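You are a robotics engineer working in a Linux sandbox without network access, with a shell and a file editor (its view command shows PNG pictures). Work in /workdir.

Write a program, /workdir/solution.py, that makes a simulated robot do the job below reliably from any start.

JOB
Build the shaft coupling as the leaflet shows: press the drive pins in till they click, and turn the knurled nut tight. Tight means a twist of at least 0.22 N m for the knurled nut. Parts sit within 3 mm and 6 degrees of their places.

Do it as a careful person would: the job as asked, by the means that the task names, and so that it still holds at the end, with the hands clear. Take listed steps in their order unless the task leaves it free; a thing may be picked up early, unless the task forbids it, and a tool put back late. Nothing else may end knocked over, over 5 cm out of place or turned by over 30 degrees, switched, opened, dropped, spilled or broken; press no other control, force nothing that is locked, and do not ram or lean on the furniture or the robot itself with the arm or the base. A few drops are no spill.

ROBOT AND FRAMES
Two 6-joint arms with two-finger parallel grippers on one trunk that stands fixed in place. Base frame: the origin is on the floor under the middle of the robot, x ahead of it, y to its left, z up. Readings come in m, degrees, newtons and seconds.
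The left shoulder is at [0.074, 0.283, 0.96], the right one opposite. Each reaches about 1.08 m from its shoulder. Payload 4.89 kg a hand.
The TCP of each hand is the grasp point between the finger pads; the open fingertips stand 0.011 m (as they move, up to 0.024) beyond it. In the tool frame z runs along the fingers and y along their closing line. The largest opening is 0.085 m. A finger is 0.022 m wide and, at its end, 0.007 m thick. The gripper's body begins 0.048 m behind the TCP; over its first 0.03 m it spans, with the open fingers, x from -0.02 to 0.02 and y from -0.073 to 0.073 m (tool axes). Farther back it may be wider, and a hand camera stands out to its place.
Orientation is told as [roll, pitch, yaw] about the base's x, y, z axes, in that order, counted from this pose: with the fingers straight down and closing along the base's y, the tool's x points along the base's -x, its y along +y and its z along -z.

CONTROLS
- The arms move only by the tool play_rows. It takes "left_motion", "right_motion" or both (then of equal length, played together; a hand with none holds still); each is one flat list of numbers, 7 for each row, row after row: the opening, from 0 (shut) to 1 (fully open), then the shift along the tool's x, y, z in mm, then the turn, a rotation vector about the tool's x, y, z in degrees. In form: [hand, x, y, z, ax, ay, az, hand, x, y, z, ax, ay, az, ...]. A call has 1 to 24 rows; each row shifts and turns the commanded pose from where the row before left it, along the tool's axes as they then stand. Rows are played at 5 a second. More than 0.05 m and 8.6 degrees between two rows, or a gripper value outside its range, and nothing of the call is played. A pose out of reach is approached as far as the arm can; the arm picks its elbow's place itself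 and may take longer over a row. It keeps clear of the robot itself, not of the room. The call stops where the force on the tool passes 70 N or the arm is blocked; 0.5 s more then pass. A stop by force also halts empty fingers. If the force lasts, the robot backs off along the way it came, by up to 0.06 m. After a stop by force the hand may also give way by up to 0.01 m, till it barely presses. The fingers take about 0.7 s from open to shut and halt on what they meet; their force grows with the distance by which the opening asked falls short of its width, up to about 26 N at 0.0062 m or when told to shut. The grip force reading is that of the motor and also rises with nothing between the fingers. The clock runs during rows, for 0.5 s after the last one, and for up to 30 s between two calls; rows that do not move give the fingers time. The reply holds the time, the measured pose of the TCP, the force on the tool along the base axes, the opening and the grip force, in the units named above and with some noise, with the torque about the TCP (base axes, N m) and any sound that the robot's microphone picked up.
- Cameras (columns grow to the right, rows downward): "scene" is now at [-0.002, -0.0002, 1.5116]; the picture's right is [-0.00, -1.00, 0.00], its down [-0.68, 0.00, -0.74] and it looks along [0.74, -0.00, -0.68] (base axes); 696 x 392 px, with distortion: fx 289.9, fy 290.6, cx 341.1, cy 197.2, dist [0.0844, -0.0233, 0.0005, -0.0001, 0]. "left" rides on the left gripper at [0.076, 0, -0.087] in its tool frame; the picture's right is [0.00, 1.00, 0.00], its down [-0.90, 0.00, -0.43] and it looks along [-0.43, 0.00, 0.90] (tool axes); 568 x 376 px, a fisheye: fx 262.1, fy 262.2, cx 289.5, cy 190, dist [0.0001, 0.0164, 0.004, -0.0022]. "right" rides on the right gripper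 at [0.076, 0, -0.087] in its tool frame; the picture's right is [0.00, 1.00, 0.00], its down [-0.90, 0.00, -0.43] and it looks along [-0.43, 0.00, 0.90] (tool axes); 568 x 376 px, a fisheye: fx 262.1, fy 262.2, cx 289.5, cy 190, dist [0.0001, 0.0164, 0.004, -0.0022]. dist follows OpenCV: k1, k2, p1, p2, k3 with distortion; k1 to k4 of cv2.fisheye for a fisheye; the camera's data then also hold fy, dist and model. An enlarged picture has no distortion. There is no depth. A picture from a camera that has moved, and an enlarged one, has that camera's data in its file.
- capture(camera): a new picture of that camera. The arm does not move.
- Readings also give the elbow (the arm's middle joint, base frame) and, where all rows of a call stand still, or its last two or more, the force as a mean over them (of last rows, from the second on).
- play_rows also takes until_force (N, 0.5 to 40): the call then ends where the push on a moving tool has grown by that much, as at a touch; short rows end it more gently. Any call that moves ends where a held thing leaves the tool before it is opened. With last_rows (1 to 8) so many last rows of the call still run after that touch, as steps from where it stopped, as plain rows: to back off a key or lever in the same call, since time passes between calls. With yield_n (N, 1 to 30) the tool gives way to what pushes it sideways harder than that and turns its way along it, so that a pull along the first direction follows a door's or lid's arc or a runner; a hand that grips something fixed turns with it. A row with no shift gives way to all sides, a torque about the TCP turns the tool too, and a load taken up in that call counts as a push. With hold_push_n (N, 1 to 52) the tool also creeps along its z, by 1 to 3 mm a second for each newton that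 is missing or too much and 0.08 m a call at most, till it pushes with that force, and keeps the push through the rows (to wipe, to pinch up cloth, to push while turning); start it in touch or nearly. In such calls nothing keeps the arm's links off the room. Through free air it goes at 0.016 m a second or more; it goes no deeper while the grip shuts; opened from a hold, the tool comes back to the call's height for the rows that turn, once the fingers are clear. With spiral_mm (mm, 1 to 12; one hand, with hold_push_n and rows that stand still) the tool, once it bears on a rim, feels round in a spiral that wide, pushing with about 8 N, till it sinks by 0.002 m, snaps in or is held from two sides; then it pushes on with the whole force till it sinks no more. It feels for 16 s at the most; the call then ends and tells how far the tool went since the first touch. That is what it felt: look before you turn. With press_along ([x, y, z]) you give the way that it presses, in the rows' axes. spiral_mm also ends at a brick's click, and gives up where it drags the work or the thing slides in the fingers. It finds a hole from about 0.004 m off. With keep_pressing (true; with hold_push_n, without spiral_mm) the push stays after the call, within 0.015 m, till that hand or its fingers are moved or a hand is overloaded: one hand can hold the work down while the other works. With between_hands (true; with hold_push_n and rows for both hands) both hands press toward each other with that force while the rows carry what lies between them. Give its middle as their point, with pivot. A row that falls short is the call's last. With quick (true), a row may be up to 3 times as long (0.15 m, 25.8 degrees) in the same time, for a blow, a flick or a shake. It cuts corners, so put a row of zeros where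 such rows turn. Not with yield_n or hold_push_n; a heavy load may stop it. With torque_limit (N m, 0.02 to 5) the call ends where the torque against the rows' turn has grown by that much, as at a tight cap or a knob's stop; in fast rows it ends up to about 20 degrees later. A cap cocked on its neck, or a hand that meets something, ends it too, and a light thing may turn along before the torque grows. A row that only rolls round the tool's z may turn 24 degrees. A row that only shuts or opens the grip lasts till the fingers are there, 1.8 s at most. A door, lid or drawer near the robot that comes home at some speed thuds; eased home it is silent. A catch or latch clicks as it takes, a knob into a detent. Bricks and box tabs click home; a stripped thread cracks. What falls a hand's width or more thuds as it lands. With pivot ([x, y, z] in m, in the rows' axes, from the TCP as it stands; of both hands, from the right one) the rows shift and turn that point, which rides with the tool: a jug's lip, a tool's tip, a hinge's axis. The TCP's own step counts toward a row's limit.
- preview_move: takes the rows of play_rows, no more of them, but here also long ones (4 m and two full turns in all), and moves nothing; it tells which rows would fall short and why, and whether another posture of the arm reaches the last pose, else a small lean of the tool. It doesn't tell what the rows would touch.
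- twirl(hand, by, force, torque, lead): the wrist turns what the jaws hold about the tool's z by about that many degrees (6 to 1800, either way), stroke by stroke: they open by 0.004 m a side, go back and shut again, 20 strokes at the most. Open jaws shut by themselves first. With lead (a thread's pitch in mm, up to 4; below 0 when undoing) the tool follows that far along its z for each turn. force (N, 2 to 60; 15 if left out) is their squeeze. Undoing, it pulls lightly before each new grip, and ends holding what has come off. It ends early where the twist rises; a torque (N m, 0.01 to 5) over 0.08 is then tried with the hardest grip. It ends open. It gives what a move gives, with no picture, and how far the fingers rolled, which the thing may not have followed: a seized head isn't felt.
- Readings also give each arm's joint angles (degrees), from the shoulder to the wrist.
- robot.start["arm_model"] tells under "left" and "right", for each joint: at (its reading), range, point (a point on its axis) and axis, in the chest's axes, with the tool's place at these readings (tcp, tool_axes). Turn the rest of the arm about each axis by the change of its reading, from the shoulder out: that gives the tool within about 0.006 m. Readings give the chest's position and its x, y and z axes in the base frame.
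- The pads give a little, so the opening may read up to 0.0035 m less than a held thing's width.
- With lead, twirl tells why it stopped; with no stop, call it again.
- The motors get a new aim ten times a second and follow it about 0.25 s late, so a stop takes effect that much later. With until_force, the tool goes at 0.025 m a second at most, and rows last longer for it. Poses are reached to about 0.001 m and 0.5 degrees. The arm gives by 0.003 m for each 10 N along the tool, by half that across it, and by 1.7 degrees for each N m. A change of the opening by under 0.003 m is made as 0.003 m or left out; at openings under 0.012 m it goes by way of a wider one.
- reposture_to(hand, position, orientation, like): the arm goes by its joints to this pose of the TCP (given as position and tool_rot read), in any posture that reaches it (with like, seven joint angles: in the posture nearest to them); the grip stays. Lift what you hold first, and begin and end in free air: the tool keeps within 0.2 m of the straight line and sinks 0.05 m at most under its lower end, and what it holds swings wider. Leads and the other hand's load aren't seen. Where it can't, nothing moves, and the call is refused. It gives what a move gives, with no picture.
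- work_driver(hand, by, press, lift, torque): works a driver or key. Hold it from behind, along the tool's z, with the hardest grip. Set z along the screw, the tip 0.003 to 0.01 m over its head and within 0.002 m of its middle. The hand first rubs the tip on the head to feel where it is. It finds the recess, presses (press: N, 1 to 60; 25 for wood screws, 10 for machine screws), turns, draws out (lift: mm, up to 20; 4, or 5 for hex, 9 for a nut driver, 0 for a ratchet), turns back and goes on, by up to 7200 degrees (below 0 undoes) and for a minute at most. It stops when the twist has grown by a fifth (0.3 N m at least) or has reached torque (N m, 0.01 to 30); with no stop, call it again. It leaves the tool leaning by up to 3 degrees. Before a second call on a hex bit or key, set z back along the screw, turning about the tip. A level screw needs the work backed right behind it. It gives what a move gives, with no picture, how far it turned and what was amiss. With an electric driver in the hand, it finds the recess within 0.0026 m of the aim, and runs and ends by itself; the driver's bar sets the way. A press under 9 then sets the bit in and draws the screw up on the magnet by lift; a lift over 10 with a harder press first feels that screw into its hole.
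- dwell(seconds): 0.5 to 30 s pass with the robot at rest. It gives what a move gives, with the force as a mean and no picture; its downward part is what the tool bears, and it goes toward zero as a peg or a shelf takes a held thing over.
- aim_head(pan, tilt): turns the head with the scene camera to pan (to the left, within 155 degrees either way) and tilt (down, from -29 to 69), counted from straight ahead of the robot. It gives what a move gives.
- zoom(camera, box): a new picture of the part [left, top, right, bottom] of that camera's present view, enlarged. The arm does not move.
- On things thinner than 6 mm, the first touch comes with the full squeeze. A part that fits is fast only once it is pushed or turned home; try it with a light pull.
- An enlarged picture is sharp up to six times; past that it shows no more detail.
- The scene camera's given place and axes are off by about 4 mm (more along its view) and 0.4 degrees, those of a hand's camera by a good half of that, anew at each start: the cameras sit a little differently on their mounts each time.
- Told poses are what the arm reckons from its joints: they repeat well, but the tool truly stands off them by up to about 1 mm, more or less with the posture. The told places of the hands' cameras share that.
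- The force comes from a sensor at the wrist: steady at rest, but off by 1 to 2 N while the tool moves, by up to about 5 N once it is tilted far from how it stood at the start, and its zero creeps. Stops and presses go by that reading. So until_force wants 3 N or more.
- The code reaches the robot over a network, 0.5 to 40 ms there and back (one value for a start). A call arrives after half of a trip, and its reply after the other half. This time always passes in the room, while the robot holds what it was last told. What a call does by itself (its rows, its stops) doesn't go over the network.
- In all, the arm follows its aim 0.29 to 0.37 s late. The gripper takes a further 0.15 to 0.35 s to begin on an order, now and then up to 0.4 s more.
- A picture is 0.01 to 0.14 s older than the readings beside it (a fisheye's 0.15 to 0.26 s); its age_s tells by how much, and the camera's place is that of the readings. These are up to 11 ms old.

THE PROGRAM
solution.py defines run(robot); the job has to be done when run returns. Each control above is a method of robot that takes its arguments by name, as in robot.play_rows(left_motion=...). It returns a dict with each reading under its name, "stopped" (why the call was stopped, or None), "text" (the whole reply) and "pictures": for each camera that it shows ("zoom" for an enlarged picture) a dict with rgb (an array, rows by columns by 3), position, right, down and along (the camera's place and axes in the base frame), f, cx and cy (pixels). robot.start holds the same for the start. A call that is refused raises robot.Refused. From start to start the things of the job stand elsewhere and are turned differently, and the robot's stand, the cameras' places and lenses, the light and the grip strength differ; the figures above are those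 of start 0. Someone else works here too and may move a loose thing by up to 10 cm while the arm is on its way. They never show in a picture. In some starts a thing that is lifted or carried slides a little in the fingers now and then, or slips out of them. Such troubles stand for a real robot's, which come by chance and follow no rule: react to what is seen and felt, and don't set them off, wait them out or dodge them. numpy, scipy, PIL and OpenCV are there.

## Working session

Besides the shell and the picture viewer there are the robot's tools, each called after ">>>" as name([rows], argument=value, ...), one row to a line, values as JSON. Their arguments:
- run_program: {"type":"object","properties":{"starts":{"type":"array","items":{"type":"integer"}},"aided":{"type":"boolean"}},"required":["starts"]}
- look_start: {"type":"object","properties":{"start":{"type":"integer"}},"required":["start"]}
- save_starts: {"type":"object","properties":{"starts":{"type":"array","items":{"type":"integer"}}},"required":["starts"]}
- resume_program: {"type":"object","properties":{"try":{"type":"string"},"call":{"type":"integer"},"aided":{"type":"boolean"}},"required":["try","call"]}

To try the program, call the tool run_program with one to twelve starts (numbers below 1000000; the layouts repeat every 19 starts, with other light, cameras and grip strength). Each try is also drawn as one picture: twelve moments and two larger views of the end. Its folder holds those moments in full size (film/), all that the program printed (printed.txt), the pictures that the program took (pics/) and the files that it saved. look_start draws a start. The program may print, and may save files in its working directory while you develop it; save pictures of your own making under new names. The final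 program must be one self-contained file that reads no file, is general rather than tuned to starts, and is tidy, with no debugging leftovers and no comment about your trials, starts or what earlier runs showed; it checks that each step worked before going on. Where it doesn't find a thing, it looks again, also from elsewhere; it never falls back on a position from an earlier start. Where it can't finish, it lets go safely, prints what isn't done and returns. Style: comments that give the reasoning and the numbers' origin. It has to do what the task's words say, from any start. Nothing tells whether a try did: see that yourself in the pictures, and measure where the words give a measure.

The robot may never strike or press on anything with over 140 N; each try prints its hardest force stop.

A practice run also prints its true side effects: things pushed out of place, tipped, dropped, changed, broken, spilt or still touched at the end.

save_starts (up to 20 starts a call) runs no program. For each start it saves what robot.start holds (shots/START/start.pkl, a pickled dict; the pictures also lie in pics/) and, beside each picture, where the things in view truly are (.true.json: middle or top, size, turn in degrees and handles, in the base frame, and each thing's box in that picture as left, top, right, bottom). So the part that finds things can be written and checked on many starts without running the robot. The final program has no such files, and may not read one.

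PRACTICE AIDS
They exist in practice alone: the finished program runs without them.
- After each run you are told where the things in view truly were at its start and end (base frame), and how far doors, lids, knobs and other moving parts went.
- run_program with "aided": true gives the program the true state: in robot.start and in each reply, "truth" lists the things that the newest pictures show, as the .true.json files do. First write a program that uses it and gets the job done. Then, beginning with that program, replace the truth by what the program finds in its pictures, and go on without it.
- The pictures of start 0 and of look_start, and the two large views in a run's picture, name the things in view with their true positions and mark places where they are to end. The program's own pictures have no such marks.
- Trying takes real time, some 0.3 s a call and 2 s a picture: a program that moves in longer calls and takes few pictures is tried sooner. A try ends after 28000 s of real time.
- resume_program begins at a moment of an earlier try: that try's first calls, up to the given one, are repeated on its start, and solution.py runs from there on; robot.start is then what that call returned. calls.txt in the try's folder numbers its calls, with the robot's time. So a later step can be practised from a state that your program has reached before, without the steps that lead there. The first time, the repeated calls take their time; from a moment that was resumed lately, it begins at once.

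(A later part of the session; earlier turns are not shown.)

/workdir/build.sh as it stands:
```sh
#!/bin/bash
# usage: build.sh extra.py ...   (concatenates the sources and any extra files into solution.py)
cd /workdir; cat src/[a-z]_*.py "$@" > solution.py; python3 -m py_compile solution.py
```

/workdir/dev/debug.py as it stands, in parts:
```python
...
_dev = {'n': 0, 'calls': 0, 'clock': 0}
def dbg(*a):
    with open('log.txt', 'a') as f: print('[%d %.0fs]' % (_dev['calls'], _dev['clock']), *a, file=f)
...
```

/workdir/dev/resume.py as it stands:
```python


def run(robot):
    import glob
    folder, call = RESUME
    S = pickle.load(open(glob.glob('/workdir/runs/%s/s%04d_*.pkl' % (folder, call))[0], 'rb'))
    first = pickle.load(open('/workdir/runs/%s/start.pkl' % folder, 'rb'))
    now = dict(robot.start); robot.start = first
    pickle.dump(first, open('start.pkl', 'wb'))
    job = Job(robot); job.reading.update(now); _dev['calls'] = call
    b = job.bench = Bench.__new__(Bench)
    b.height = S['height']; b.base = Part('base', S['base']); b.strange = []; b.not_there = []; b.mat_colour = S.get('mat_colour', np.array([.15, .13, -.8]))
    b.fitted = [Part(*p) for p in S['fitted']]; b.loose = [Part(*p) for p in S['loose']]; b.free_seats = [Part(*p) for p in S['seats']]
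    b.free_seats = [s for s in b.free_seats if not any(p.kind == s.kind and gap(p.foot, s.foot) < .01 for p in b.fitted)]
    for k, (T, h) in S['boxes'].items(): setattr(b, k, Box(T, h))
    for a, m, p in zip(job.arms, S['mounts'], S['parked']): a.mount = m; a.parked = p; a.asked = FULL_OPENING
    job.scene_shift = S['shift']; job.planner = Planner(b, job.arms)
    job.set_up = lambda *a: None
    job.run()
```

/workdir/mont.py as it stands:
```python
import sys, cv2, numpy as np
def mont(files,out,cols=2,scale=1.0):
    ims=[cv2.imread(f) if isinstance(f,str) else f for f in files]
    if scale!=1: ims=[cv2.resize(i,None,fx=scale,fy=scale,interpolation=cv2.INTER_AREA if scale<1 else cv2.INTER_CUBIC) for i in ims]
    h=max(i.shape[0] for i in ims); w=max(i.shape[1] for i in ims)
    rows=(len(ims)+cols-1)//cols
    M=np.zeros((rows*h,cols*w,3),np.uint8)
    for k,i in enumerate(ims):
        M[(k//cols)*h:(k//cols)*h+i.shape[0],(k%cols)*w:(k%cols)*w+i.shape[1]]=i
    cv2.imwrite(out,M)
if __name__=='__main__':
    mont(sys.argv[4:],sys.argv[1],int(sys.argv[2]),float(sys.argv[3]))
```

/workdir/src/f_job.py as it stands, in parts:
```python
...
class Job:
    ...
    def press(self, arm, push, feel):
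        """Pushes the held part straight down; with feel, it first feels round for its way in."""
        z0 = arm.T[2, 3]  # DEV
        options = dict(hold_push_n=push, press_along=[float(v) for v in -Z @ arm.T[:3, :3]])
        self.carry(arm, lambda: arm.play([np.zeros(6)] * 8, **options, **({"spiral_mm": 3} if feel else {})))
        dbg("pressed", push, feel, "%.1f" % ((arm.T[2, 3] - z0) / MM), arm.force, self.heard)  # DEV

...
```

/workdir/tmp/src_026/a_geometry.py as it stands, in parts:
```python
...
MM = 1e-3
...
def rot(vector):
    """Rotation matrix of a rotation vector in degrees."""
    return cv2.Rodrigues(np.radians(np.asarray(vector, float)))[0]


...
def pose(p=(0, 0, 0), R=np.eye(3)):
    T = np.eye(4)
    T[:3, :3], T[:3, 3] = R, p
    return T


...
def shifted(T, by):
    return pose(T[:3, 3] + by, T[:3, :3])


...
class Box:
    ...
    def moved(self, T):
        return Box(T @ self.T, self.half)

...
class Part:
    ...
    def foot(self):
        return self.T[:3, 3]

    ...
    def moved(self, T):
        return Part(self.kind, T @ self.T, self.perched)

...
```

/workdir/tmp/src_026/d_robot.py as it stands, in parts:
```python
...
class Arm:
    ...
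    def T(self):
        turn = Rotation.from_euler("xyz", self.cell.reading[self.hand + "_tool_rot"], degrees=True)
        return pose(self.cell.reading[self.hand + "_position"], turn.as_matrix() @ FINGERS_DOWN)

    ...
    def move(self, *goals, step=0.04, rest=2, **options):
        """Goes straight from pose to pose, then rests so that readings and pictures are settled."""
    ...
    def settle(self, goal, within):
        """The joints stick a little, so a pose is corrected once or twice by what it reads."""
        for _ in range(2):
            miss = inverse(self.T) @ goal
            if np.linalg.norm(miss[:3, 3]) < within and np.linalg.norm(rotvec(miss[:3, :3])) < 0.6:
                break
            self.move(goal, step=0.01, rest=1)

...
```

>>> resume_program(try="026_start417", call=315)

```text
start 417: the program ran to its end; ended at 1407 s after 328 calls; force stops 0; side effects: none; picture: runs/027_start417/film.png
truly, at the start (base frame, m): rubber bush middle [0.687, 0.273, 0.751], turned -63.0 degrees; rubber bush middle [0.883, 0.381, 0.751], turned -60.0 degrees; rubber bush middle [0.683, 0.063, 0.751], turned 125.0 degrees; rubber bush middle [0.68, 0.154, 0.751], turned -92.0 degrees; rubber bush middle [0.777, 0.341, 0.751], turned -1.0 degrees; rubber bush middle [1.004, 0.277, 0.751], turned 15.0 degrees; spacer ring middle [0.823, -0.465, 0.745], turned 134.0 degrees; hub flange middle [0.855, -0.34, 0.758], turned 89.0 degrees; collared bush middle [0.684, -0.25, 0.759], turned 130.0 degrees; thick washer middle [0.876, -0.212, 0.744], turned 107.0 degrees; drive pin middle [0.903, 0.037, 0.764], turned 67.0 degrees; drive pin middle [0.768, 0.124, 0.76], turned 17.0 degrees; drive pin middle [0.711, 0.229,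 0.76], turned -43.0 degrees; drive pin middle [0.85, 0.087, 0.747], turned -179.0 degrees; drive pin middle [0.755, 0.265, 0.76], turned -42.0 degrees; knurled nut middle [0.997, -0.239, 0.748], turned -115.0 degrees
truly, at the end (base frame, m): rubber bush middle [0.83, -0.094, 0.777], turned -53.0 degrees; rubber bush middle [0.83, -0.006, 0.777], turned -173.0 degrees; rubber bush middle [0.868, -0.028, 0.777], turned 138.0 degrees; rubber bush middle [0.868, -0.072, 0.777], turned -176.0 degrees; rubber bush middle [0.792, -0.071, 0.777], turned -53.0 degrees; rubber bush middle [0.792, -0.028, 0.777], turned -2.0 degrees; spacer ring middle [0.83, -0.05, 0.767], turned 152.0 degrees; hub flange middle [0.83, -0.05, 0.79], turned 90.0 degrees; collared bush middle [0.83, -0.05, 0.797], turned 146.0 degrees; thick washer middle [0.83, -0.051, 0.82], turned 123.0 degrees; drive pin middle [0.792, -0.028, 0.77], turned 67.0 degrees; drive pin middle [0.868, -0.072, 0.77], turned 77.0 degrees; drive pin middle [0.83, -0.006, 0.77], turned -155.0 degrees; drive pin middle [0.83, -0.094, 0.77], turned -27.0 degrees; drive pin middle [0.792, -0.072, 0.77], turned 116.0 degrees; drive pin middle [0.868, -0.028, 0.77], turned -13.0 degrees
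A thick washer has left the fingers; looking for it.
A knurled nut has left the fingers; looking for it.
```

```bash
cd /workdir; grep -v "coupling 0\.[5-9]" runs/027_start417/log.txt | cut -c1-190
```

```text
[324 582s] stock 0.81 0.81 [ 0.0006 -0.0008  0.    ] [0.  0.  0.2]
[324 582s] scene [0, 0, 0, 1, 1, 1, 1] [] strange []
[327 599s] inspect 0.11 [-0.5 -0.  43.7]
[327 599s] find [0, 0, 0, 1, 1, 1, 1] [] strange []
[329 615s] find [0, 0, 1, 1, 1, 1, 1] [('spacer ring', array([ 0.82 , -0.367,  0.758]), array([-0.02,  0.01,  1.  ]))] strange []
[329 615s] == spacer ring right tilt 0 cost 5.8 [ 0.82  -0.367  0.758] 
[331 627s] sight known 0.92 [ 0.82  -0.367  0.757] [-0. -0.  1.]
[331 627s] seen [-0.1 -0.  -0.2] 
[335 635s] gripped 0.0381 21.8 [ 0.2  0.6 -0.6] [0.5 0.5 0.8]
[338 641s] held 0.87 [-0.  -1.   0.1] [ 0.1 -0.2 -0. ]
[342 650s] lowered False left 7.6 short 0.008 miss [0.1 0.1] [0.6 0.6 0.9] 
[346 655s] inspect 0.84 [-0.  -0.1  0.7]
[346 655s] == hub flange right tilt 0 cost 1.4 [ 0.856 -0.341  0.758] 
[348 660s] sight known 0.78 [ 0.856 -0.341  0.758] [0. 0. 1.]
[348 660s] seen [-0.2 -0.1  0.3] 
[352 667s] gripped 0.0462 21.8 [-0.   0.3 -0.7] [0.7 1.1 0.9]
[355 674s] held 0.67 [ 0.4 -0.7  0.2] [-0.  -0.3  0.3]
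[361 685s] lowered True left 14.3 short 0.004 miss [-0.1  0.7] [ 0.  -0.2 -2. ] 
[362 688s] pressed 10 True -13.3 [1.3 0.  0.7] 
[366 693s] inspect 0.78 [0.2 0.5 1.3]
[366 693s] == collared bush right tilt 0 cost 1.9 [ 0.685 -0.251  0.759] 
[368 697s] sight known 0.92 [ 0.684 -0.251  0.758] [0. 0. 1.]
[368 697s] seen [-0.9 -0.5 -0.5] 
[372 705s] gripped 0.0391 22.1 [-0.1 -0.1 -0.1] [0.3 0.3 1.4]
[375 710s] held 0.80 [ 0.1 -0.6 -0.2] [-0.2 -0.   0. ]
[378 718s] lowered False left 4.0 short 0.004 miss [-0.2 -0.1] [ 0.8 -0.4 -0.3] 
[382 722s] inspect 0.86 [-0.1  0.   0.1]
[382 722s] == thick washer right tilt 0 cost 1.3 [ 0.878 -0.212  0.744] 
[384 726s] sight known 0.67 [ 0.877 -0.213  0.744] [0. 0. 1.]
[384 726s] seen [-0.3 -0.3 -0.4] 
[388 734s] gripped 0.0347 21.7 [ 0.  -0.5  0.2] [0.9 0.  1.6]
[390 738s]    * play_rows stopped in row 6 (right hand): the held thing left the tool; the commanded pose is now the measured one ['heard: thud'] []
[390 738s] LOST at [ 0.854 -0.126  0.862]
[395 746s] around [0, 0, 0, 0, 0, 1, 1] [] strange [array([ 0.87, -0.11,  0.75])]
[395 746s] == thick washer right tilt 0 cost 1.5 [ 0.868 -0.176  0.744] 
[397 751s] sight known 0.72 [ 0.868 -0.175  0.744] [0. 0. 1.]
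[397 751s] seen [-0.3  0.3 -0.2] 
[401 760s] gripped 0.0354 21.4 [-0.2 -0.2 -0.3] [ 0.6 -0.5  1.7]
[404 764s] held 0.83 [-0.4 -0.7  1.1] [ 0.  -0.9 -0. ]
[407 769s] lowered False left -0.4 short 0.0 miss [-0.4  0.1] [ 0.3 -0.2  2.3] 
[411 774s] inspect 0.81 [-0.2 -0.7 -0.3]
[411 774s] == knurled nut right tilt 20 cost 2.7 [ 0.998 -0.239  0.748] SPOT [ 0.79 -0.26  0.74]
[413 778s] sight known 0.67 [ 0.998 -0.239  0.748] [0. 0. 1.]
[413 778s] seen [ 0.1 -0.2  0.6] 
[418 787s] gripped 0.0333 21.7 [ 0.  -0.3  0.1] [-0.4 -0.8  0. ]
[420 790s]    * play_rows stopped in row 6 (right hand): the held thing left the tool; the commanded pose is now the measured one [] []
[420 790s] LOST at [ 0.874 -0.252  0.808]
[425 798s] around [0, 0, 0, 0, 0, 0, 1] [('knurled nut', array([ 0.927, -0.236,  0.756]), array([-0.23,  0.97,  0.  ]))] strange []
[425 798s] == knurled nut right tilt -60 cost 6.4 [ 0.927 -0.236  0.756] SPOT [ 0.79  -0.245  0.74 ]
[427 803s] sight known 0.28 [ 0.93  -0.256  0.748] [0. 0. 1.]
[427 803s] sight resting 0.28 [ 0.93  -0.256  0.747] [0. 0. 1.]
[427 803s] sight any 0.52 [ 0.925 -0.235  0.758] [-0.17  0.99 -0.01]
[427 803s] seen [-2.1  0.5  2. ] 
[427 803s] no plan after sight
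[427 803s] == knurled nut right tilt 0 cost 4.0 [ 0.925 -0.235  0.758] SPOT [ 0.798 -0.243  0.756]
[429 812s] sight known 0.50 [ 0.925 -0.236  0.759] [-0.17  0.99  0.  ]
[429 812s] seen [-0.4 -0.9  0.5] 
[435 822s] gripped 0.016 21.2 [-0.7  0.5  0.1] [ 1.5 -0.5  2. ]
[438 826s] held 0.44 [-3.5 -0.2  4.6] [-0.2 -0.   0. ]
[441 829s] held 0.52 [ 3.3 -0.3 -3.1] [  0.3 -21.    0. ]
[444 831s] held 0.73 [ 0.1 -0.3  0.2] [-0. -0. -0.]
[450 840s] == knurled nut right tilt -60 cost 5.9 [ 0.79  -0.245  0.756] SPOT [ 0.76  -0.245  0.74 ]
[452 844s] sight known 0.26 [ 0.798 -0.264  0.748] [0. 0. 1.]
[452 844s] sight resting 0.27 [ 0.798 -0.264  0.748] [0. 0. 1.]
[452 844s] sight any 0.54 [ 0.796 -0.244  0.758] [-0.06  1.   -0.01]
[452 844s] seen [5.8 1.5 2. ] 
[452 844s] no plan after sight
[452 844s] == knurled nut right tilt 0 cost 3.8 [ 0.796 -0.244  0.758] SPOT [ 0.783 -0.228  0.756]
[454 854s] sight known 0.56 [ 0.795 -0.245  0.758] [-0.07  1.   -0.  ]
[454 854s] seen [-0.4 -1.3 -0.4] 
[458 861s] gripped 0.016 21.4 [-0.   0.1 -0. ] [0.5 0.1 2.1]
[461 864s] held 0.47 [-4.4 -0.2  5.2] [-0.2  0.   0. ]
[464 867s] held 0.58 [ 3.9 -0.2 -3.8] [  0. -21.   0.]
[467 870s] held 0.73 [ 0.9 -0.2 -1.1] [-0.1  0.1 -0. ]
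[473 878s] == knurled nut right tilt -60 cost 5.9 [ 0.775 -0.23   0.756] SPOT [ 0.745 -0.23   0.74 ]
[475 882s] sight known 0.28 [ 0.787 -0.249  0.748] [0. 0. 1.]
[475 882s] sight resting 0.28 [ 0.787 -0.249  0.748] [0. 0. 1.]
[475 882s] sight any 0.55 [ 0.783 -0.228  0.758] [-0.08  1.   -0.01]
[475 882s] seen [8.1 1.9 1.9] 
[475 882s] no plan after sight
[475 882s] == knurled nut right tilt 0 cost 3.8 [ 0.783 -0.228  0.758] SPOT [ 0.768 -0.243  0.756]
[477 893s] sight known 0.51 [ 0.783 -0.229  0.758] [-0.08  1.   -0.  ]
[477 893s] seen [-0.4 -0.7 -0. ] 
[482 901s] gripped 0.016 21.7 [ 0.3 -0.3 -0.1] [ 0.8 -0.7  1.6]
[485 904s] held 0.56 [-0.8 -0.5  2.1] [ 0.1  0.1 -0. ]
[491 914s] == knurled nut left tilt 30 cost 5.3 [ 0.76  -0.245  0.756] SPOT [ 0.73  -0.245  0.74 ]
[495 928s] sight known 0.53 [ 0.757 -0.245  0.757] [-0.06  1.    0.  ]
[495 928s] seen [-3.4 -0.1  0.2] 
[501 937s] gripped 0.0333 21.5 [-0.8 -0.5 -0. ] [-0.8 -0.9 -2.9]
[504 944s] held 0.77 [-0.6  0.1 -1.5] [ 0.1 -0.1 -0.1]
[510 953s] == knurled nut right tilt 0 cost 1.3 [ 0.73  -0.245  0.748] 
[514 967s] sight known 0.59 [ 0.731 -0.246  0.748] [0. 0. 1.]
[514 967s] seen [ 1.4 -1.1  0.4] 
[519 975s] gripped 0.034 22.1 [ 0.1 -0.1 -0. ] [ 1.1 -0.1  1. ]
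[522 980s] held 0.63 [ 0.6 -0.9 -0.2] [-0.1 -0.3  0. ]
[526 985s] lowered True left 11.9 short 0.0 miss [-0.3 -0.2] [ 0.1 -2.1 -0.9] 
[527 1008s] twirl 190.0 the grip shut on nothing
[531 1013s] inspect 0.09 [-0.1 -0.  -2.3]
[541 1021s] stock 0.76 0.76 [ 0.0004 -0.0006  0.    ] [0.  0.  0.1]
[541 1021s] scene [0, 0, 0, 0, 0, 0, 1] [('knurled nut', array([1.011, 0.069, 0.756]), array([-0.25,  0.97,  0.  ]))] strange []
[541 1021s] == knurled nut left tilt 30 cost 6.5 [1.011 0.069 0.756] SPOT [ 0.79 -0.23  0.74]
[544 1044s] sight known 0.58 [1.011 0.07  0.756] [-0.23  0.97  0.  ]
[544 1044s] seen [-0.   0.7  0.2] 
[544 1044s] no plan after sight
[544 1044s] == knurled nut left tilt -40 cost 7.8 [1.011 0.07  0.756] SPOT [ 0.798 -0.228  0.756]
[546 1050s] sight known 0.34 [1.012 0.071 0.756] [-0.24  0.97  0.  ]
[546 1050s] sight resting 0.34 [1.012 0.071 0.756] [-0.24  0.97  0.  ]
[546 1050s] sight any 0.42 [1.01  0.07  0.758] [-0.24  0.97 -0.01]
[546 1050s] seen [-0.7  0.7  1.6] 
[550 1058s] gripped 0.016 21.9 [0.2 0.1 0.3] [-0.1  2.   1. ]
[553 1065s] held 0.81 [ 0.8 -0.  -0.4] [ 0.  0. -0.]
[559 1074s] == knurled nut right tilt -60 cost 6.9 [ 0.79  -0.23   0.756] SPOT [ 0.76 -0.23  0.74]
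[563 1088s] sight known 0.23 [ 0.803 -0.251  0.748] [0. 0. 1.]
[563 1088s] sight resting 0.23 [ 0.803 -0.251  0.748] [0. 0. 1.]
[563 1088s] sight any 0.58 [ 0.799 -0.23   0.758] [-0.07  1.   -0.01]
[563 1088s] seen [9.2 0.3 2.1] 
[563 1088s] no plan after sight
[563 1088s] == knurled nut right tilt 0 cost 3.8 [ 0.799 -0.23   0.758] SPOT [ 0.783 -0.228  0.756]
[565 1098s] sight known 0.50 [ 0.799 -0.231  0.759] [-0.07  1.   -0.  ]
[565 1098s] seen [-0.4 -0.8  0.3] 
[571 1108s] gripped 0.016 21.6 [-0.5 -0.2 -0.1] [0.6 0.  1.2]
[574 1111s] held 0.68 [ 0.3 -0.5  1. ] [-0.2 -0.   0. ]
[580 1120s] == knurled nut right tilt -60 cost 5.9 [ 0.775 -0.23   0.756] SPOT [ 0.745 -0.23   0.74 ]
[582 1124s] sight known 0.25 [ 0.783 -0.249  0.748] [0. 0. 1.]
[582 1124s] sight resting 0.25 [ 0.783 -0.249  0.748] [0. 0. 1.]
[582 1124s] sight any 0.56 [ 0.78  -0.229  0.758] [-0.08  1.   -0.01]
[582 1124s] seen [5.2 0.9 1.7] 
[582 1124s] no plan after sight
[582 1124s] == knurled nut right tilt -10 cost 4.9 [ 0.78  -0.229  0.758] SPOT [ 0.768 -0.243  0.756]
[584 1135s] sight known 0.60 [ 0.779 -0.23   0.758] [-0.08  1.    0.  ]
[584 1135s] seen [-0.7 -0.5  0.3] 
[589 1144s] gripped 0.016 22.1 [-0.1  0.2 -0.5] [-0.1 -0.7 -0.4]
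[592 1147s] held 0.45 [-3.  -0.1  7.2] [0.3 0.1 0. ]
[595 1150s] held 0.47 [-1.   0.1 -1.6] [-0.1 -0.  -0. ]
[601 1160s] == knurled nut left tilt 30 cost 5.3 [ 0.76  -0.245  0.756] SPOT [ 0.73  -0.245  0.74 ]
[605 1174s] sight known 0.48 [ 0.762 -0.246  0.756] [-0.07  1.    0.  ]
[605 1174s] seen [ 1.9 -1.2  0.2] 
[611 1183s] gripped 0.034 21.8 [ 0.2  0.6 -0.9] [-1.1 -0.8 -2. ]
[614 1189s] held 0.80 [-0.1  0.3 -1.8] [ 0.6 -0.1 -0.4]
[620 1198s] == knurled nut right tilt 0 cost 1.3 [ 0.73  -0.245  0.748] 
[624 1212s] sight known 0.61 [ 0.731 -0.247  0.748] [0. 0. 1.]
[624 1212s] seen [ 0.5 -1.6  0.4] 
[629 1221s] gripped 0.0326 21.8 [-0.   0.  -0.5] [ 0.  -0.4  0.6]
[632 1226s] held 0.61 [ 0.1 -0.9  0.1] [-0.1 -0.3  0. ]
[637 1232s] lowered True left 11.0 short 0.0 miss [-0.9 -0.5] [1. 0. 1.] 
[638 1301s] twirl 1080.0 None
[639 1368s] twirl 910.0 None
[640 1404s] twirl 181.0 the twist at the wrist rose to the torque asked for
[643 1407s] inspect 0.50 [-0.5 -0.2 -0. ]
```

```bash
cd /workdir/runs && grep -A12 "^\[527\]" 027_start417/texts.txt | cut -c1-330; grep -h -B1 -A1 "twirl" 02[4-6]_start*/log.txt | grep -E "lowered" | awk '{print $6}' | sort -n | uniq -c | tr '\n' ';'; echo; grep -h "twirl" 02[4-6]_start*/log.txt | cut -d' ' -f3- | awk '{$2=""; print}' | sort | uniq -c; cd 027_start417; python3 /workdir/mont.py /workdir/tmp/m.png 3 1.0 v0452_sight.jpg v0514_sight.jpg v0522_held.jpg v0523_over.jpg v0531_inspect.jpg v0632_held.jpg
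```

```text
[527] clock: 1008.4
left_position: [0.4214, 0.5616, 1.0019]
left_tool_rot: [0.0, -0.1, 0.0]
left_force: [-0.3, 0.3, 0.0]
left_mean force: [-0.09, 0.19, -0.01]
left_moment: [-0.04, -0.04, 0.02]
left_gripper_width: 0.0853
left_gripper_force: 0.0
left_joint angles: [-41.7, -14.6, 0.0, 123.6, 109.1, 89.9, -41.7]
left_elbow: [-0.0159, 0.3429, 1.3711]
right_position: [0.8347, -0.0496, 0.8615]
right_tool_rot: [-0.6, 0.6, 49.8]
right_force: [1.0, -0.1, 0.0]
      1 10.3;      3 10.7;      3 10.8;      1 10.9;      3 11.0;      9 11.1;      3 11.2;      4 11.3;      5 11.4;      1 11.5;      2 11.7;
     70 twirl  None
     35 twirl  the twist at the wrist rose to the torque asked for
```

View /workdir/tmp/m.png

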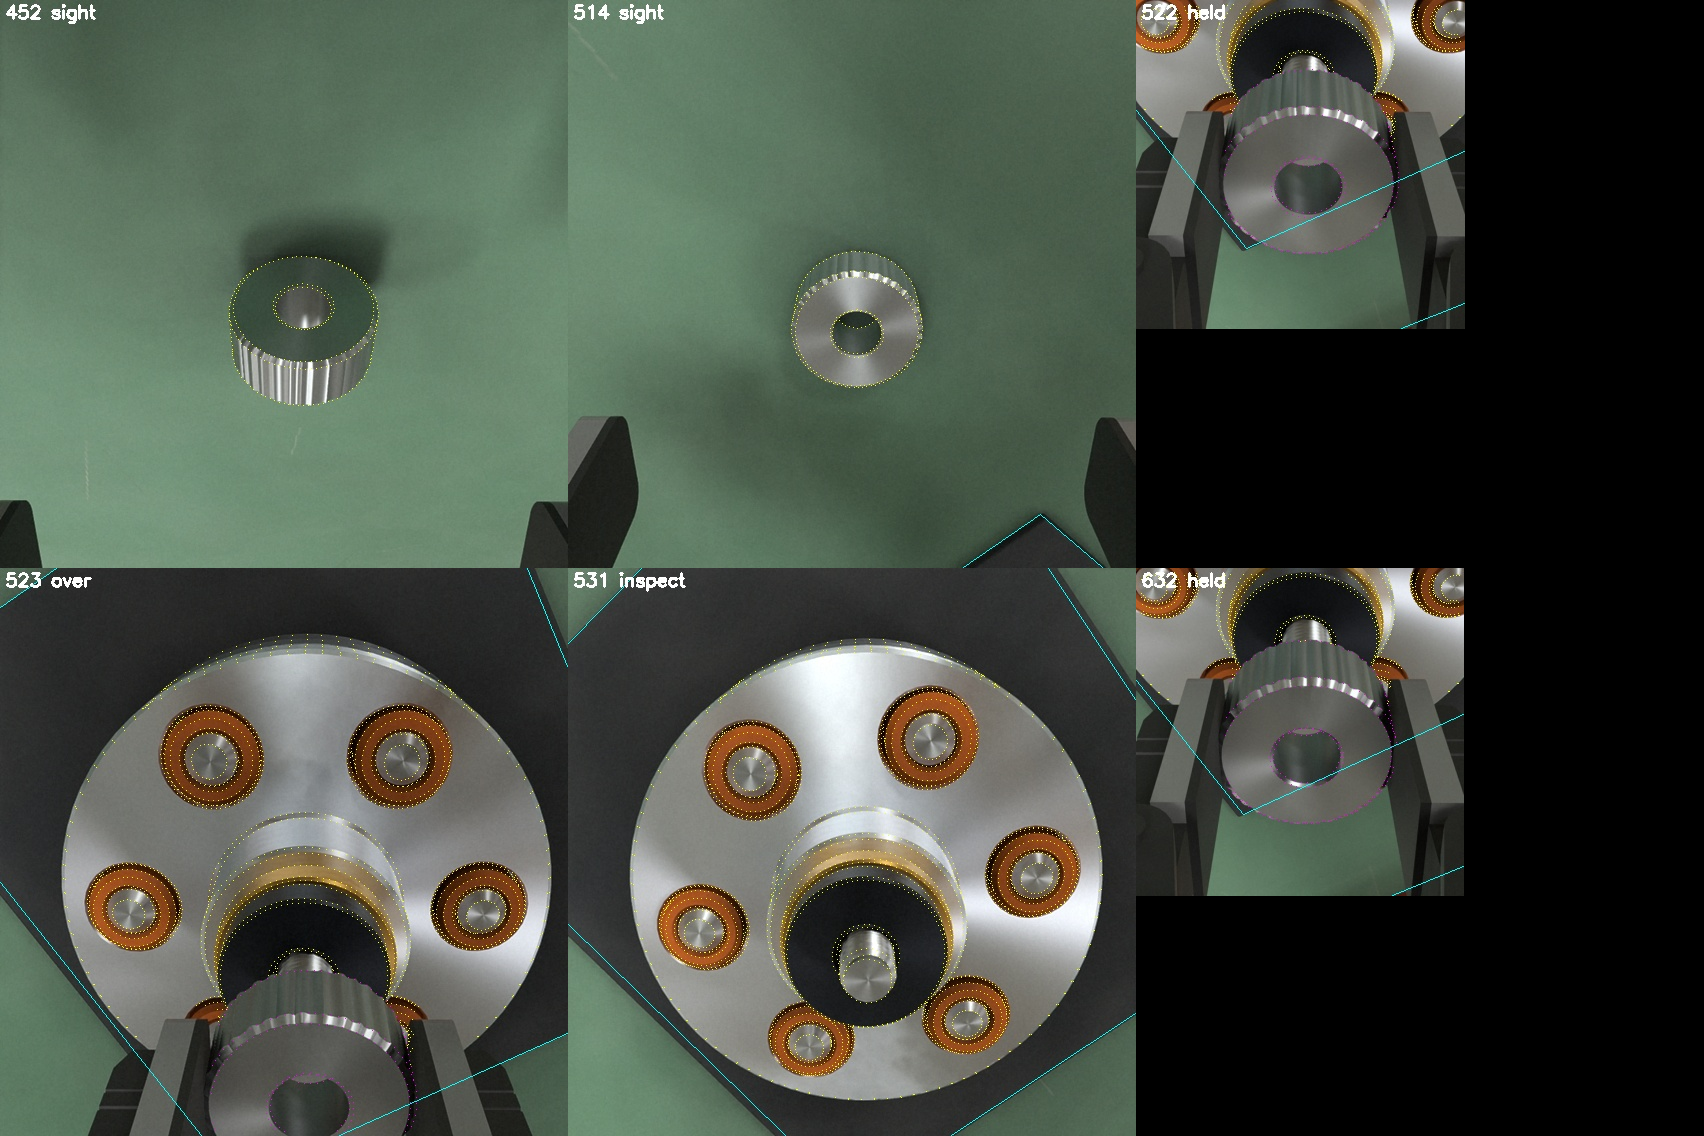

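```bash
cd /workdir && sed -n '/^\[527\]/,/^$/p' runs/027_start417/texts.txt | tail -14 | cut -c1-300; head -2 runs/027_start417/calls.txt; grep -n "twirl" runs/027_start417/calls.txt; cat > dev/probe2.py <<'EOF'


def run(robot):
    R = robot
    def show(tag, r):
        print(tag, r['right_position'], r['right_tool_rot'], r['right_force'], r['right_moment'], r['right_gripper_width'], r['stopped'], [l for l in r['text'].splitlines() if l.startswith('heard')])
    show('start', R.start)
    show('dwell', R.dwell(seconds=1))
    R.zoom(camera='right', box=[200, 150, 380, 330])
    r = R.play_rows(right_motion=[0.0] * 7 * 8, hold_push_n=8, spiral_mm=3); show('spiral', r)
    R.zoom(camera='right', box=[200, 150, 380, 330])
    r = R.play_rows(right_motion=[0, 0, 0, -1, 0, 0, 0] * 6 + [0] * 14, until_force=12); show('pull', r)
EOF
cat dev/probe2.py > solution.py
```

```text
right_force: [1.0, -0.1, 0.0]
right_mean force: [1.05, 0.22, 0.04]
right_moment: [0.02, 0.12, 0.0]
right_gripper_width: 0.0
right_gripper_force: 17.8
right_joint angles: [16.8, 59.1, 0.0, 41.9, 100.8, 90.9, -33.0]
right_elbow: [0.407, -0.3082, 1.178]
chest position: [0.0001, 0.0, 0.96]
chest axes: [[1.0, 0.0, 0.0], [0.0, 1.0, 0.0], [0.0, 0.0, 1.0]]
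head pan, tilt: [-0.1, 43.1]
fingers rolled: 190.0
strokes: 2
stopped: the grip shut on nothing

1 1.1 s aim_head
2 4.7 s play_rows
527:527 1008.4 s twirl
638:638 1301.0 s twirl
639:639 1367.8 s twirl
640:640 1403.7 s twirl
```

>>> resume_program(try="027_start417", call=526)

```text
start 417: the program ran to its end; ended at 1005 s after 5 calls; force stops 0; side effects: none; picture: runs/028_start417/film.png
truly, at the start (base frame, m): rubber bush middle [0.687, 0.273, 0.751], turned -63.0 degrees; rubber bush middle [0.883, 0.381, 0.751], turned -60.0 degrees; rubber bush middle [0.683, 0.063, 0.751], turned 125.0 degrees; rubber bush middle [0.68, 0.154, 0.751], turned -92.0 degrees; rubber bush middle [0.777, 0.341, 0.751], turned -1.0 degrees; rubber bush middle [1.004, 0.277, 0.751], turned 15.0 degrees; spacer ring middle [0.823, -0.465, 0.745], turned 134.0 degrees; hub flange middle [0.855, -0.34, 0.758], turned 89.0 degrees; collared bush middle [0.684, -0.25, 0.759], turned 130.0 degrees; thick washer middle [0.876, -0.212, 0.744], turned 107.0 degrees; drive pin middle [0.903, 0.037, 0.764], turned 67.0 degrees; drive pin middle [0.768, 0.124, 0.76], turned 17.0 degrees; drive pin middle [0.711, 0.229, 0.76], turned -43.0 degrees; drive pin middle [0.85, 0.087, 0.747], turned -179.0 degrees; drive pin middle [0.755, 0.265, 0.76], turned -42.0 degrees; knurled nut middle [0.997, -0.239, 0.748], turned -115.0 degrees
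truly, at the end (base frame, m): rubber bush middle [0.846, -0.093, 0.777], turned -45.0 degrees; rubber bush middle [0.834, -0.005, 0.777], turned -166.0 degrees; rubber bush middle [0.875, -0.022, 0.777], turned 146.0 degrees; rubber bush middle [0.881, -0.065, 0.777], turned -167.0 degrees; rubber bush middle [0.805, -0.076, 0.777], turned -47.0 degrees; rubber bush middle [0.799, -0.032, 0.777], turned 6.0 degrees; spacer ring middle [0.84, -0.049, 0.767], turned 160.0 degrees; hub flange middle [0.84, -0.049, 0.79], turned 99.0 degrees; collared bush middle [0.84, -0.049, 0.797], turned 155.0 degrees; thick washer middle [0.84, -0.049, 0.82], turned 132.0 degrees; drive pin middle [0.799, -0.032, 0.77], turned 75.0 degrees; drive pin middle [0.834, -0.005, 0.77], turned -147.0 degrees; drive pin middle [0.846, -0.093, 0.77], turned -20.0 degrees; drive pin middle [0.805, -0.076, 0.77], turned 123.0 degrees; knurled nut middle [0.997, -0.239, 0.748], turned -115.0 degrees; flanged shaft middle [0.84, -0.049, 0.79], turned -83.0 degrees
start [0.7221, 0.0082, 0.8823] [-0.3, 1.2, 65.5] [0.6, 0.4, 2.0] [-0.07, 0.1, 0.0] 0.0 None []
dwell [0.7221, 0.0082, 0.8824] [-0.3, 1.2, 65.5] [0.8, 0.4, 1.9] [-0.06, 0.12, 0.0] 0.0 None []
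spiral [0.7213, 0.0065, 0.8023] [-0.3, 1.2, 65.5] [1.5, -0.1, 1.1] [0.03, 0.22, 0.0] 0.0 None []
pull [0.7213, 0.0067, 0.8083] [-0.3, 1.2, 65.5] [0.8, -0.1, -0.1] [0.01, 0.1, 0.01] 0.0 None []
```

```bash
cd /workdir && grep -n "== knurled" runs/026_start408/log.txt; ls runs/026_start408/s03[5-9]*; cat > dev/x_nut.py <<'EOF'

_insert = Job.insert
def insert(self, arm, seat, T, short):
    if arm.held.kind != 'knurled nut': return _insert(self, arm, seat, T, short)
    _dev['round'] = _dev.get('round', 0) + 1
    if _dev['round'] > 2: return _insert(self, arm, seat, T, short)
    home = arm.held.moved(T).foot
    left = lambda: (arm.held.moved(arm.T).foot[2] - home[2]) / MM
    for off in (0, 0.8, 1.4, 2.0):
        T1 = shifted(T, off * MM * X)
        mouth = shifted(T1, 15 * MM * Z)
        arm.move(mouth, step=5 * MM, rest=1, until_force=8); arm.settle(mouth, 0.6 * MM)
        s = arm.move(shifted(T1, -1 * MM * Z), step=2.5 * MM, rest=0, until_force=5)
        dbg('EXP round', _dev['round'], 'off', off, 'lowered', bool(s), '%.1f' % left(), ((arm.T[:2, 3] - T[:2, 3]) / MM).round(1), arm.force)
        if left() > 6:
            self.press(arm, 8, True)
            dbg('EXP   spiral', '%.1f' % left(), ((arm.T[:2, 3] - T[:2, 3]) / MM).round(1), self.reading['stopped'], arm.force)
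        s = arm.move(pose([*arm.T[:2, 3], mouth[2, 3] + 0.004], arm.T[:3, :3]), step=1 * MM, rest=1, until_force=6)
        dbg('EXP   lift', bool(s), '%.1f' % left(), arm.force)
        if s: break
    arm.held.T = arm.held.T @ pose(arm.held.shape.top * Z, rot(180 * X))
    return False
Job.insert = insert
EOF
./build.sh dev/debug.py dev/x_nut.py dev/resume.py
```

```text
173:[365 622s] == knurled nut right tilt 0 cost 0.7 [ 0.707 -0.264  0.748] 
runs/026_start408/s0350_sight.pkl
runs/026_start408/s0357_held.pkl
runs/026_start408/s0358_over.pkl
runs/026_start408/s0365_inspect.pkl
runs/026_start408/s0367_sight.pkl
runs/026_start408/s0376_held.pkl
runs/026_start408/s0377_over.pkl
runs/026_start408/s0388_inspect.pkl
```

```bash
cd /workdir && echo "RESUME = ('026_start408', 365)" >> solution.py && tail -5 solution.py
```

```text
    for a, m, p in zip(job.arms, S['mounts'], S['parked']): a.mount = m; a.parked = p; a.asked = FULL_OPENING
    job.scene_shift = S['shift']; job.planner = Planner(b, job.arms)
    job.set_up = lambda *a: None
    job.run()
RESUME = ('026_start408', 365)
```

>>> resume_program(try="026_start408", call=365)

```text
start 408: the program crashed; ended at 1446 s after 315 calls; force stops 0; side effects: none; picture: runs/029_start408/film.png
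truly, at the start (base frame, m): rubber bush middle [0.646, 0.357, 0.751], turned -166.0 degrees; rubber bush middle [0.788, 0.131, 0.751], turned -137.0 degrees; rubber bush middle [0.693, 0.133, 0.751], turned 138.0 degrees; rubber bush middle [0.798, 0.426, 0.751], turned 113.0 degrees; rubber bush middle [0.705, 0.339, 0.751], turned -5.0 degrees; rubber bush middle [0.737, 0.296, 0.751], turned 142.0 degrees; spacer ring middle [0.672, -0.159, 0.745], turned 134.0 degrees; hub flange middle [0.706, -0.422, 0.758], turned 79.0 degrees; collared bush middle [0.638, 0.037, 0.759], turned -141.0 degrees; thick washer middle [0.811, -0.212, 0.744], turned -10.0 degrees; drive pin middle [0.888, 0.122, 0.76], turned -55.0 degrees; drive pin middle [0.721, 0.221, 0.76], turned 77.0 degrees; drive pin middle [0.939, 0.246, 0.76], turned 133.0 degrees; drive pin middle [0.838, 0.129, 0.76], turned -106.0 degrees; drive pin middle [0.927, 0.035, 0.76], turned 167.0 degrees; drive pin middle [0.753, 0.185, 0.76], turned -73.0 degrees
truly, at the end (base frame, m): rubber bush middle [0.742, -0.022, 0.777], turned 156.0 degrees; rubber bush middle [0.818, -0.022, 0.777], turned -128.0 degrees; rubber bush middle [0.742, 0.022, 0.777], turned 140.0 degrees; rubber bush middle [0.818, 0.022, 0.777], turned 79.0 degrees; rubber bush middle [0.78, 0.044, 0.777], turned 10.0 degrees; rubber bush middle [0.78, -0.044, 0.777], turned 129.0 degrees; spacer ring middle [0.78, 0.0, 0.767], turned 135.0 degrees; hub flange middle [0.78, 0.0, 0.79], turned 89.0 degrees; collared bush middle [0.78, 0.0, 0.797], turned -142.0 degrees; thick washer middle [0.78, 0.0, 0.82], turned -8.0 degrees; drive pin middle [0.78, -0.044, 0.77], turned 30.0 degrees; drive pin middle [0.742, 0.022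, 0.77], turned 119.0 degrees; drive pin middle [0.78, 0.044, 0.77], turned 167.0 degrees; drive pin middle [0.818, -0.022, 0.77], turned -75.0 degrees; knurled nut middle [0.641, 0.158, 0.748], turned -100.0 degrees; pin block middle [0.83, 0.25, 0.749], turned -90.0 degrees
A knurled nut has left the fingers; looking for it.
A knurled nut is not where it was seen; looking round.
A knurled nut is not where it was seen; looking round.
Traceback (most recent call last):
  File "solution.py", line 2163, in run
    job.run()
    ~~~~~~~^^
  File "solution.py", line 1475, in run
    raise Unfinished(f"a {kind} would not go in")
<run_path>.Unfinished: a knurled nut would not go in
```

```bash
cd /workdir; grep -v "coupling 0\.[5-9]" runs/029_start408/log.txt | grep -E "EXP|==|lowered|LOST|not there|PUT|twirl|\*|no plan" | cut -c1-170
```

```text
[365 0s] == knurled nut right tilt 0 cost 0.7 [ 0.707 -0.264  0.748] 
[379 644s] EXP round 1 off 0 lowered True 10.9 [-0.6 -0.4] [-1.2  0.7  1.1]
[380 651s] EXP   spiral 10.0 [-0.8 -0.8] stopped in row 8 (right hand): it sank and bears again, or is held from two sides; the commanded pose is now the measured one [-2
[381 654s] EXP   lift False 19.5 [-1.4 -0.1 -0.1]
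[383 656s] EXP round 1 off 0.8 lowered True 11.0 [0.7 0.3] [-1.3  0.1 -0.7]
[384 671s] EXP   spiral 6.6 [1.8 1.7] stopped in row 8 (right hand): it sank and bears again, or is held from two sides; the commanded pose is now the measured one [-1.1 
[385 672s] EXP   lift True 6.6 [-2.1 -0.5 -1.6]
[386 674s]    * play_rows stopped in row 5 (right hand): the held thing left the tool; the commanded pose is now the measured one [] []
[386 674s] LOST at [0.781 0.001 0.879]
[401 689s] == knurled nut left tilt 10 cost 3.0 [0.896 0.002 0.748] SPOT [0.7  0.19 0.74]
[404 713s] not there
[418 743s] == knurled nut left tilt 0 cost 0.4 [0.779 0.001 0.846] 
[426 767s] twirl -160.0 it has come off its thread and is still held
[434 776s] EXP round 2 off 0 lowered True 11.4 [-0.2 -1. ] [-0.3 -1.1  1.3]
[435 781s] EXP   spiral 10.6 [-0.1 -0.9] stopped in row 8 (left hand): it sank and bears again, or is held from two sides; the commanded pose is now the measured one [ 1.
[436 784s] EXP   lift False 19.0 [ 0.1 -0.2 -0.9]
[438 786s] EXP round 2 off 0.8 lowered True 11.1 [-0.  -0.3] [ 0.2 -0.5  0.7]
[439 792s] EXP   spiral 10.4 [-0.4 -0.2] stopped in row 8 (left hand): it sank and bears again, or is held from two sides; the commanded pose is now the measured one [ 1.
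[440 795s] EXP   lift False 19.8 [ 0.4 -0.7 -1.4]
[443 798s] EXP round 2 off 1.4 lowered True 10.7 [ 0.3 -1.2] [-3.1 -2.6  0.3]
[444 804s] EXP   spiral 9.5 [ 0.4 -2. ] stopped in row 8 (left hand): it sank and bears again, or is held from two sides; the commanded pose is now the measured one [-0.1
[445 807s] EXP   lift False 18.2 [ 0.  -0.7 -1.8]
[447 810s] EXP round 2 off 2.0 lowered True 10.9 [2.5 0.2] [ 0.5 -1.3  0.3]
[448 817s] EXP   spiral 7.6 [ 0.1 -1.7] stopped in row 8 (left hand): it sank and bears again, or is held from two sides; the commanded pose is now the measured one [ 1.3
[449 820s] EXP   lift False 18.1 [ 0.  -0.6 -1.3]
[450 822s] PUT ASIDE
[456 838s] == knurled nut left tilt 125 cost 11.1 [ 0.64  -0.169  0.748] SPOT [ 0.645 -0.206  0.756]
[471 864s] == knurled nut right tilt 30 cost 4.9 [ 0.64  -0.2    0.756] SPOT [ 0.64 -0.17  0.74]
[489 900s] == knurled nut right tilt 0 cost 0.7 [ 0.64  -0.17   0.748] 
[503 921s] lowered True left 12.1 short 0.0 miss [0.1 0.3] [-1.9 -0.1  0.3] 
[504 983s] twirl 880.0 None
[505 1054s] twirl 900.0 None
[506 1085s] twirl 180.0 the grip shut on nothing
[520 1098s] == knurled nut left tilt -10 cost 3.2 [0.884 0.002 0.748] SPOT [0.7  0.19 0.74]
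[523 1123s] not there
[542 1179s] == knurled nut left tilt 0 cost 8.3 [ 0.776 -0.003  0.835] SPOT [0.708 0.187 0.756]
[550 1213s] twirl -270.0 it has come off its thread and is still held
[563 1231s] == knurled nut left tilt -50 cost 4.9 [0.7   0.19  0.756] SPOT [0.67 0.19 0.74]
[581 1257s] == knurled nut left tilt 0 cost 0.7 [0.67  0.19  0.748] 
[595 1279s] lowered False left 0.8 short 0.0 miss [ 0.5 -0.8] [-0.3 -0.8  3.5] 
[596 1281s] PUT ASIDE
[602 1298s] == knurled nut left tilt 125 cost 11.0 [ 0.64  -0.171  0.748] SPOT [ 0.645 -0.206  0.756]
[619 1326s] == knurled nut right tilt 30 cost 4.9 [ 0.64  -0.2    0.756] SPOT [ 0.64 -0.17  0.74]
[623 1339s] no plan after sight
[623 1339s] == knurled nut right tilt 0 cost 3.6 [ 0.643 -0.202  0.76 ] SPOT [ 0.646 -0.176  0.756]
[638 1373s] == knurled nut right tilt 30 cost 4.3 [ 0.64  -0.17   0.756] SPOT [ 0.64 -0.2   0.74]
[640 1377s] no plan after sight
[640 1377s] == knurled nut right tilt 0 cost 3.6 [ 0.642 -0.171  0.76 ] SPOT [ 0.645 -0.206  0.756]
[661 1415s] == knurled nut right tilt 30 cost 4.0 [ 0.64  -0.2    0.756] SPOT [ 0.64 -0.17  0.74]
[663 1419s] no plan after sight
[663 1419s] == knurled nut right tilt 30 cost 4.4 [ 0.632 -0.193  0.757] SPOT [0.64 0.16 0.74]
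```

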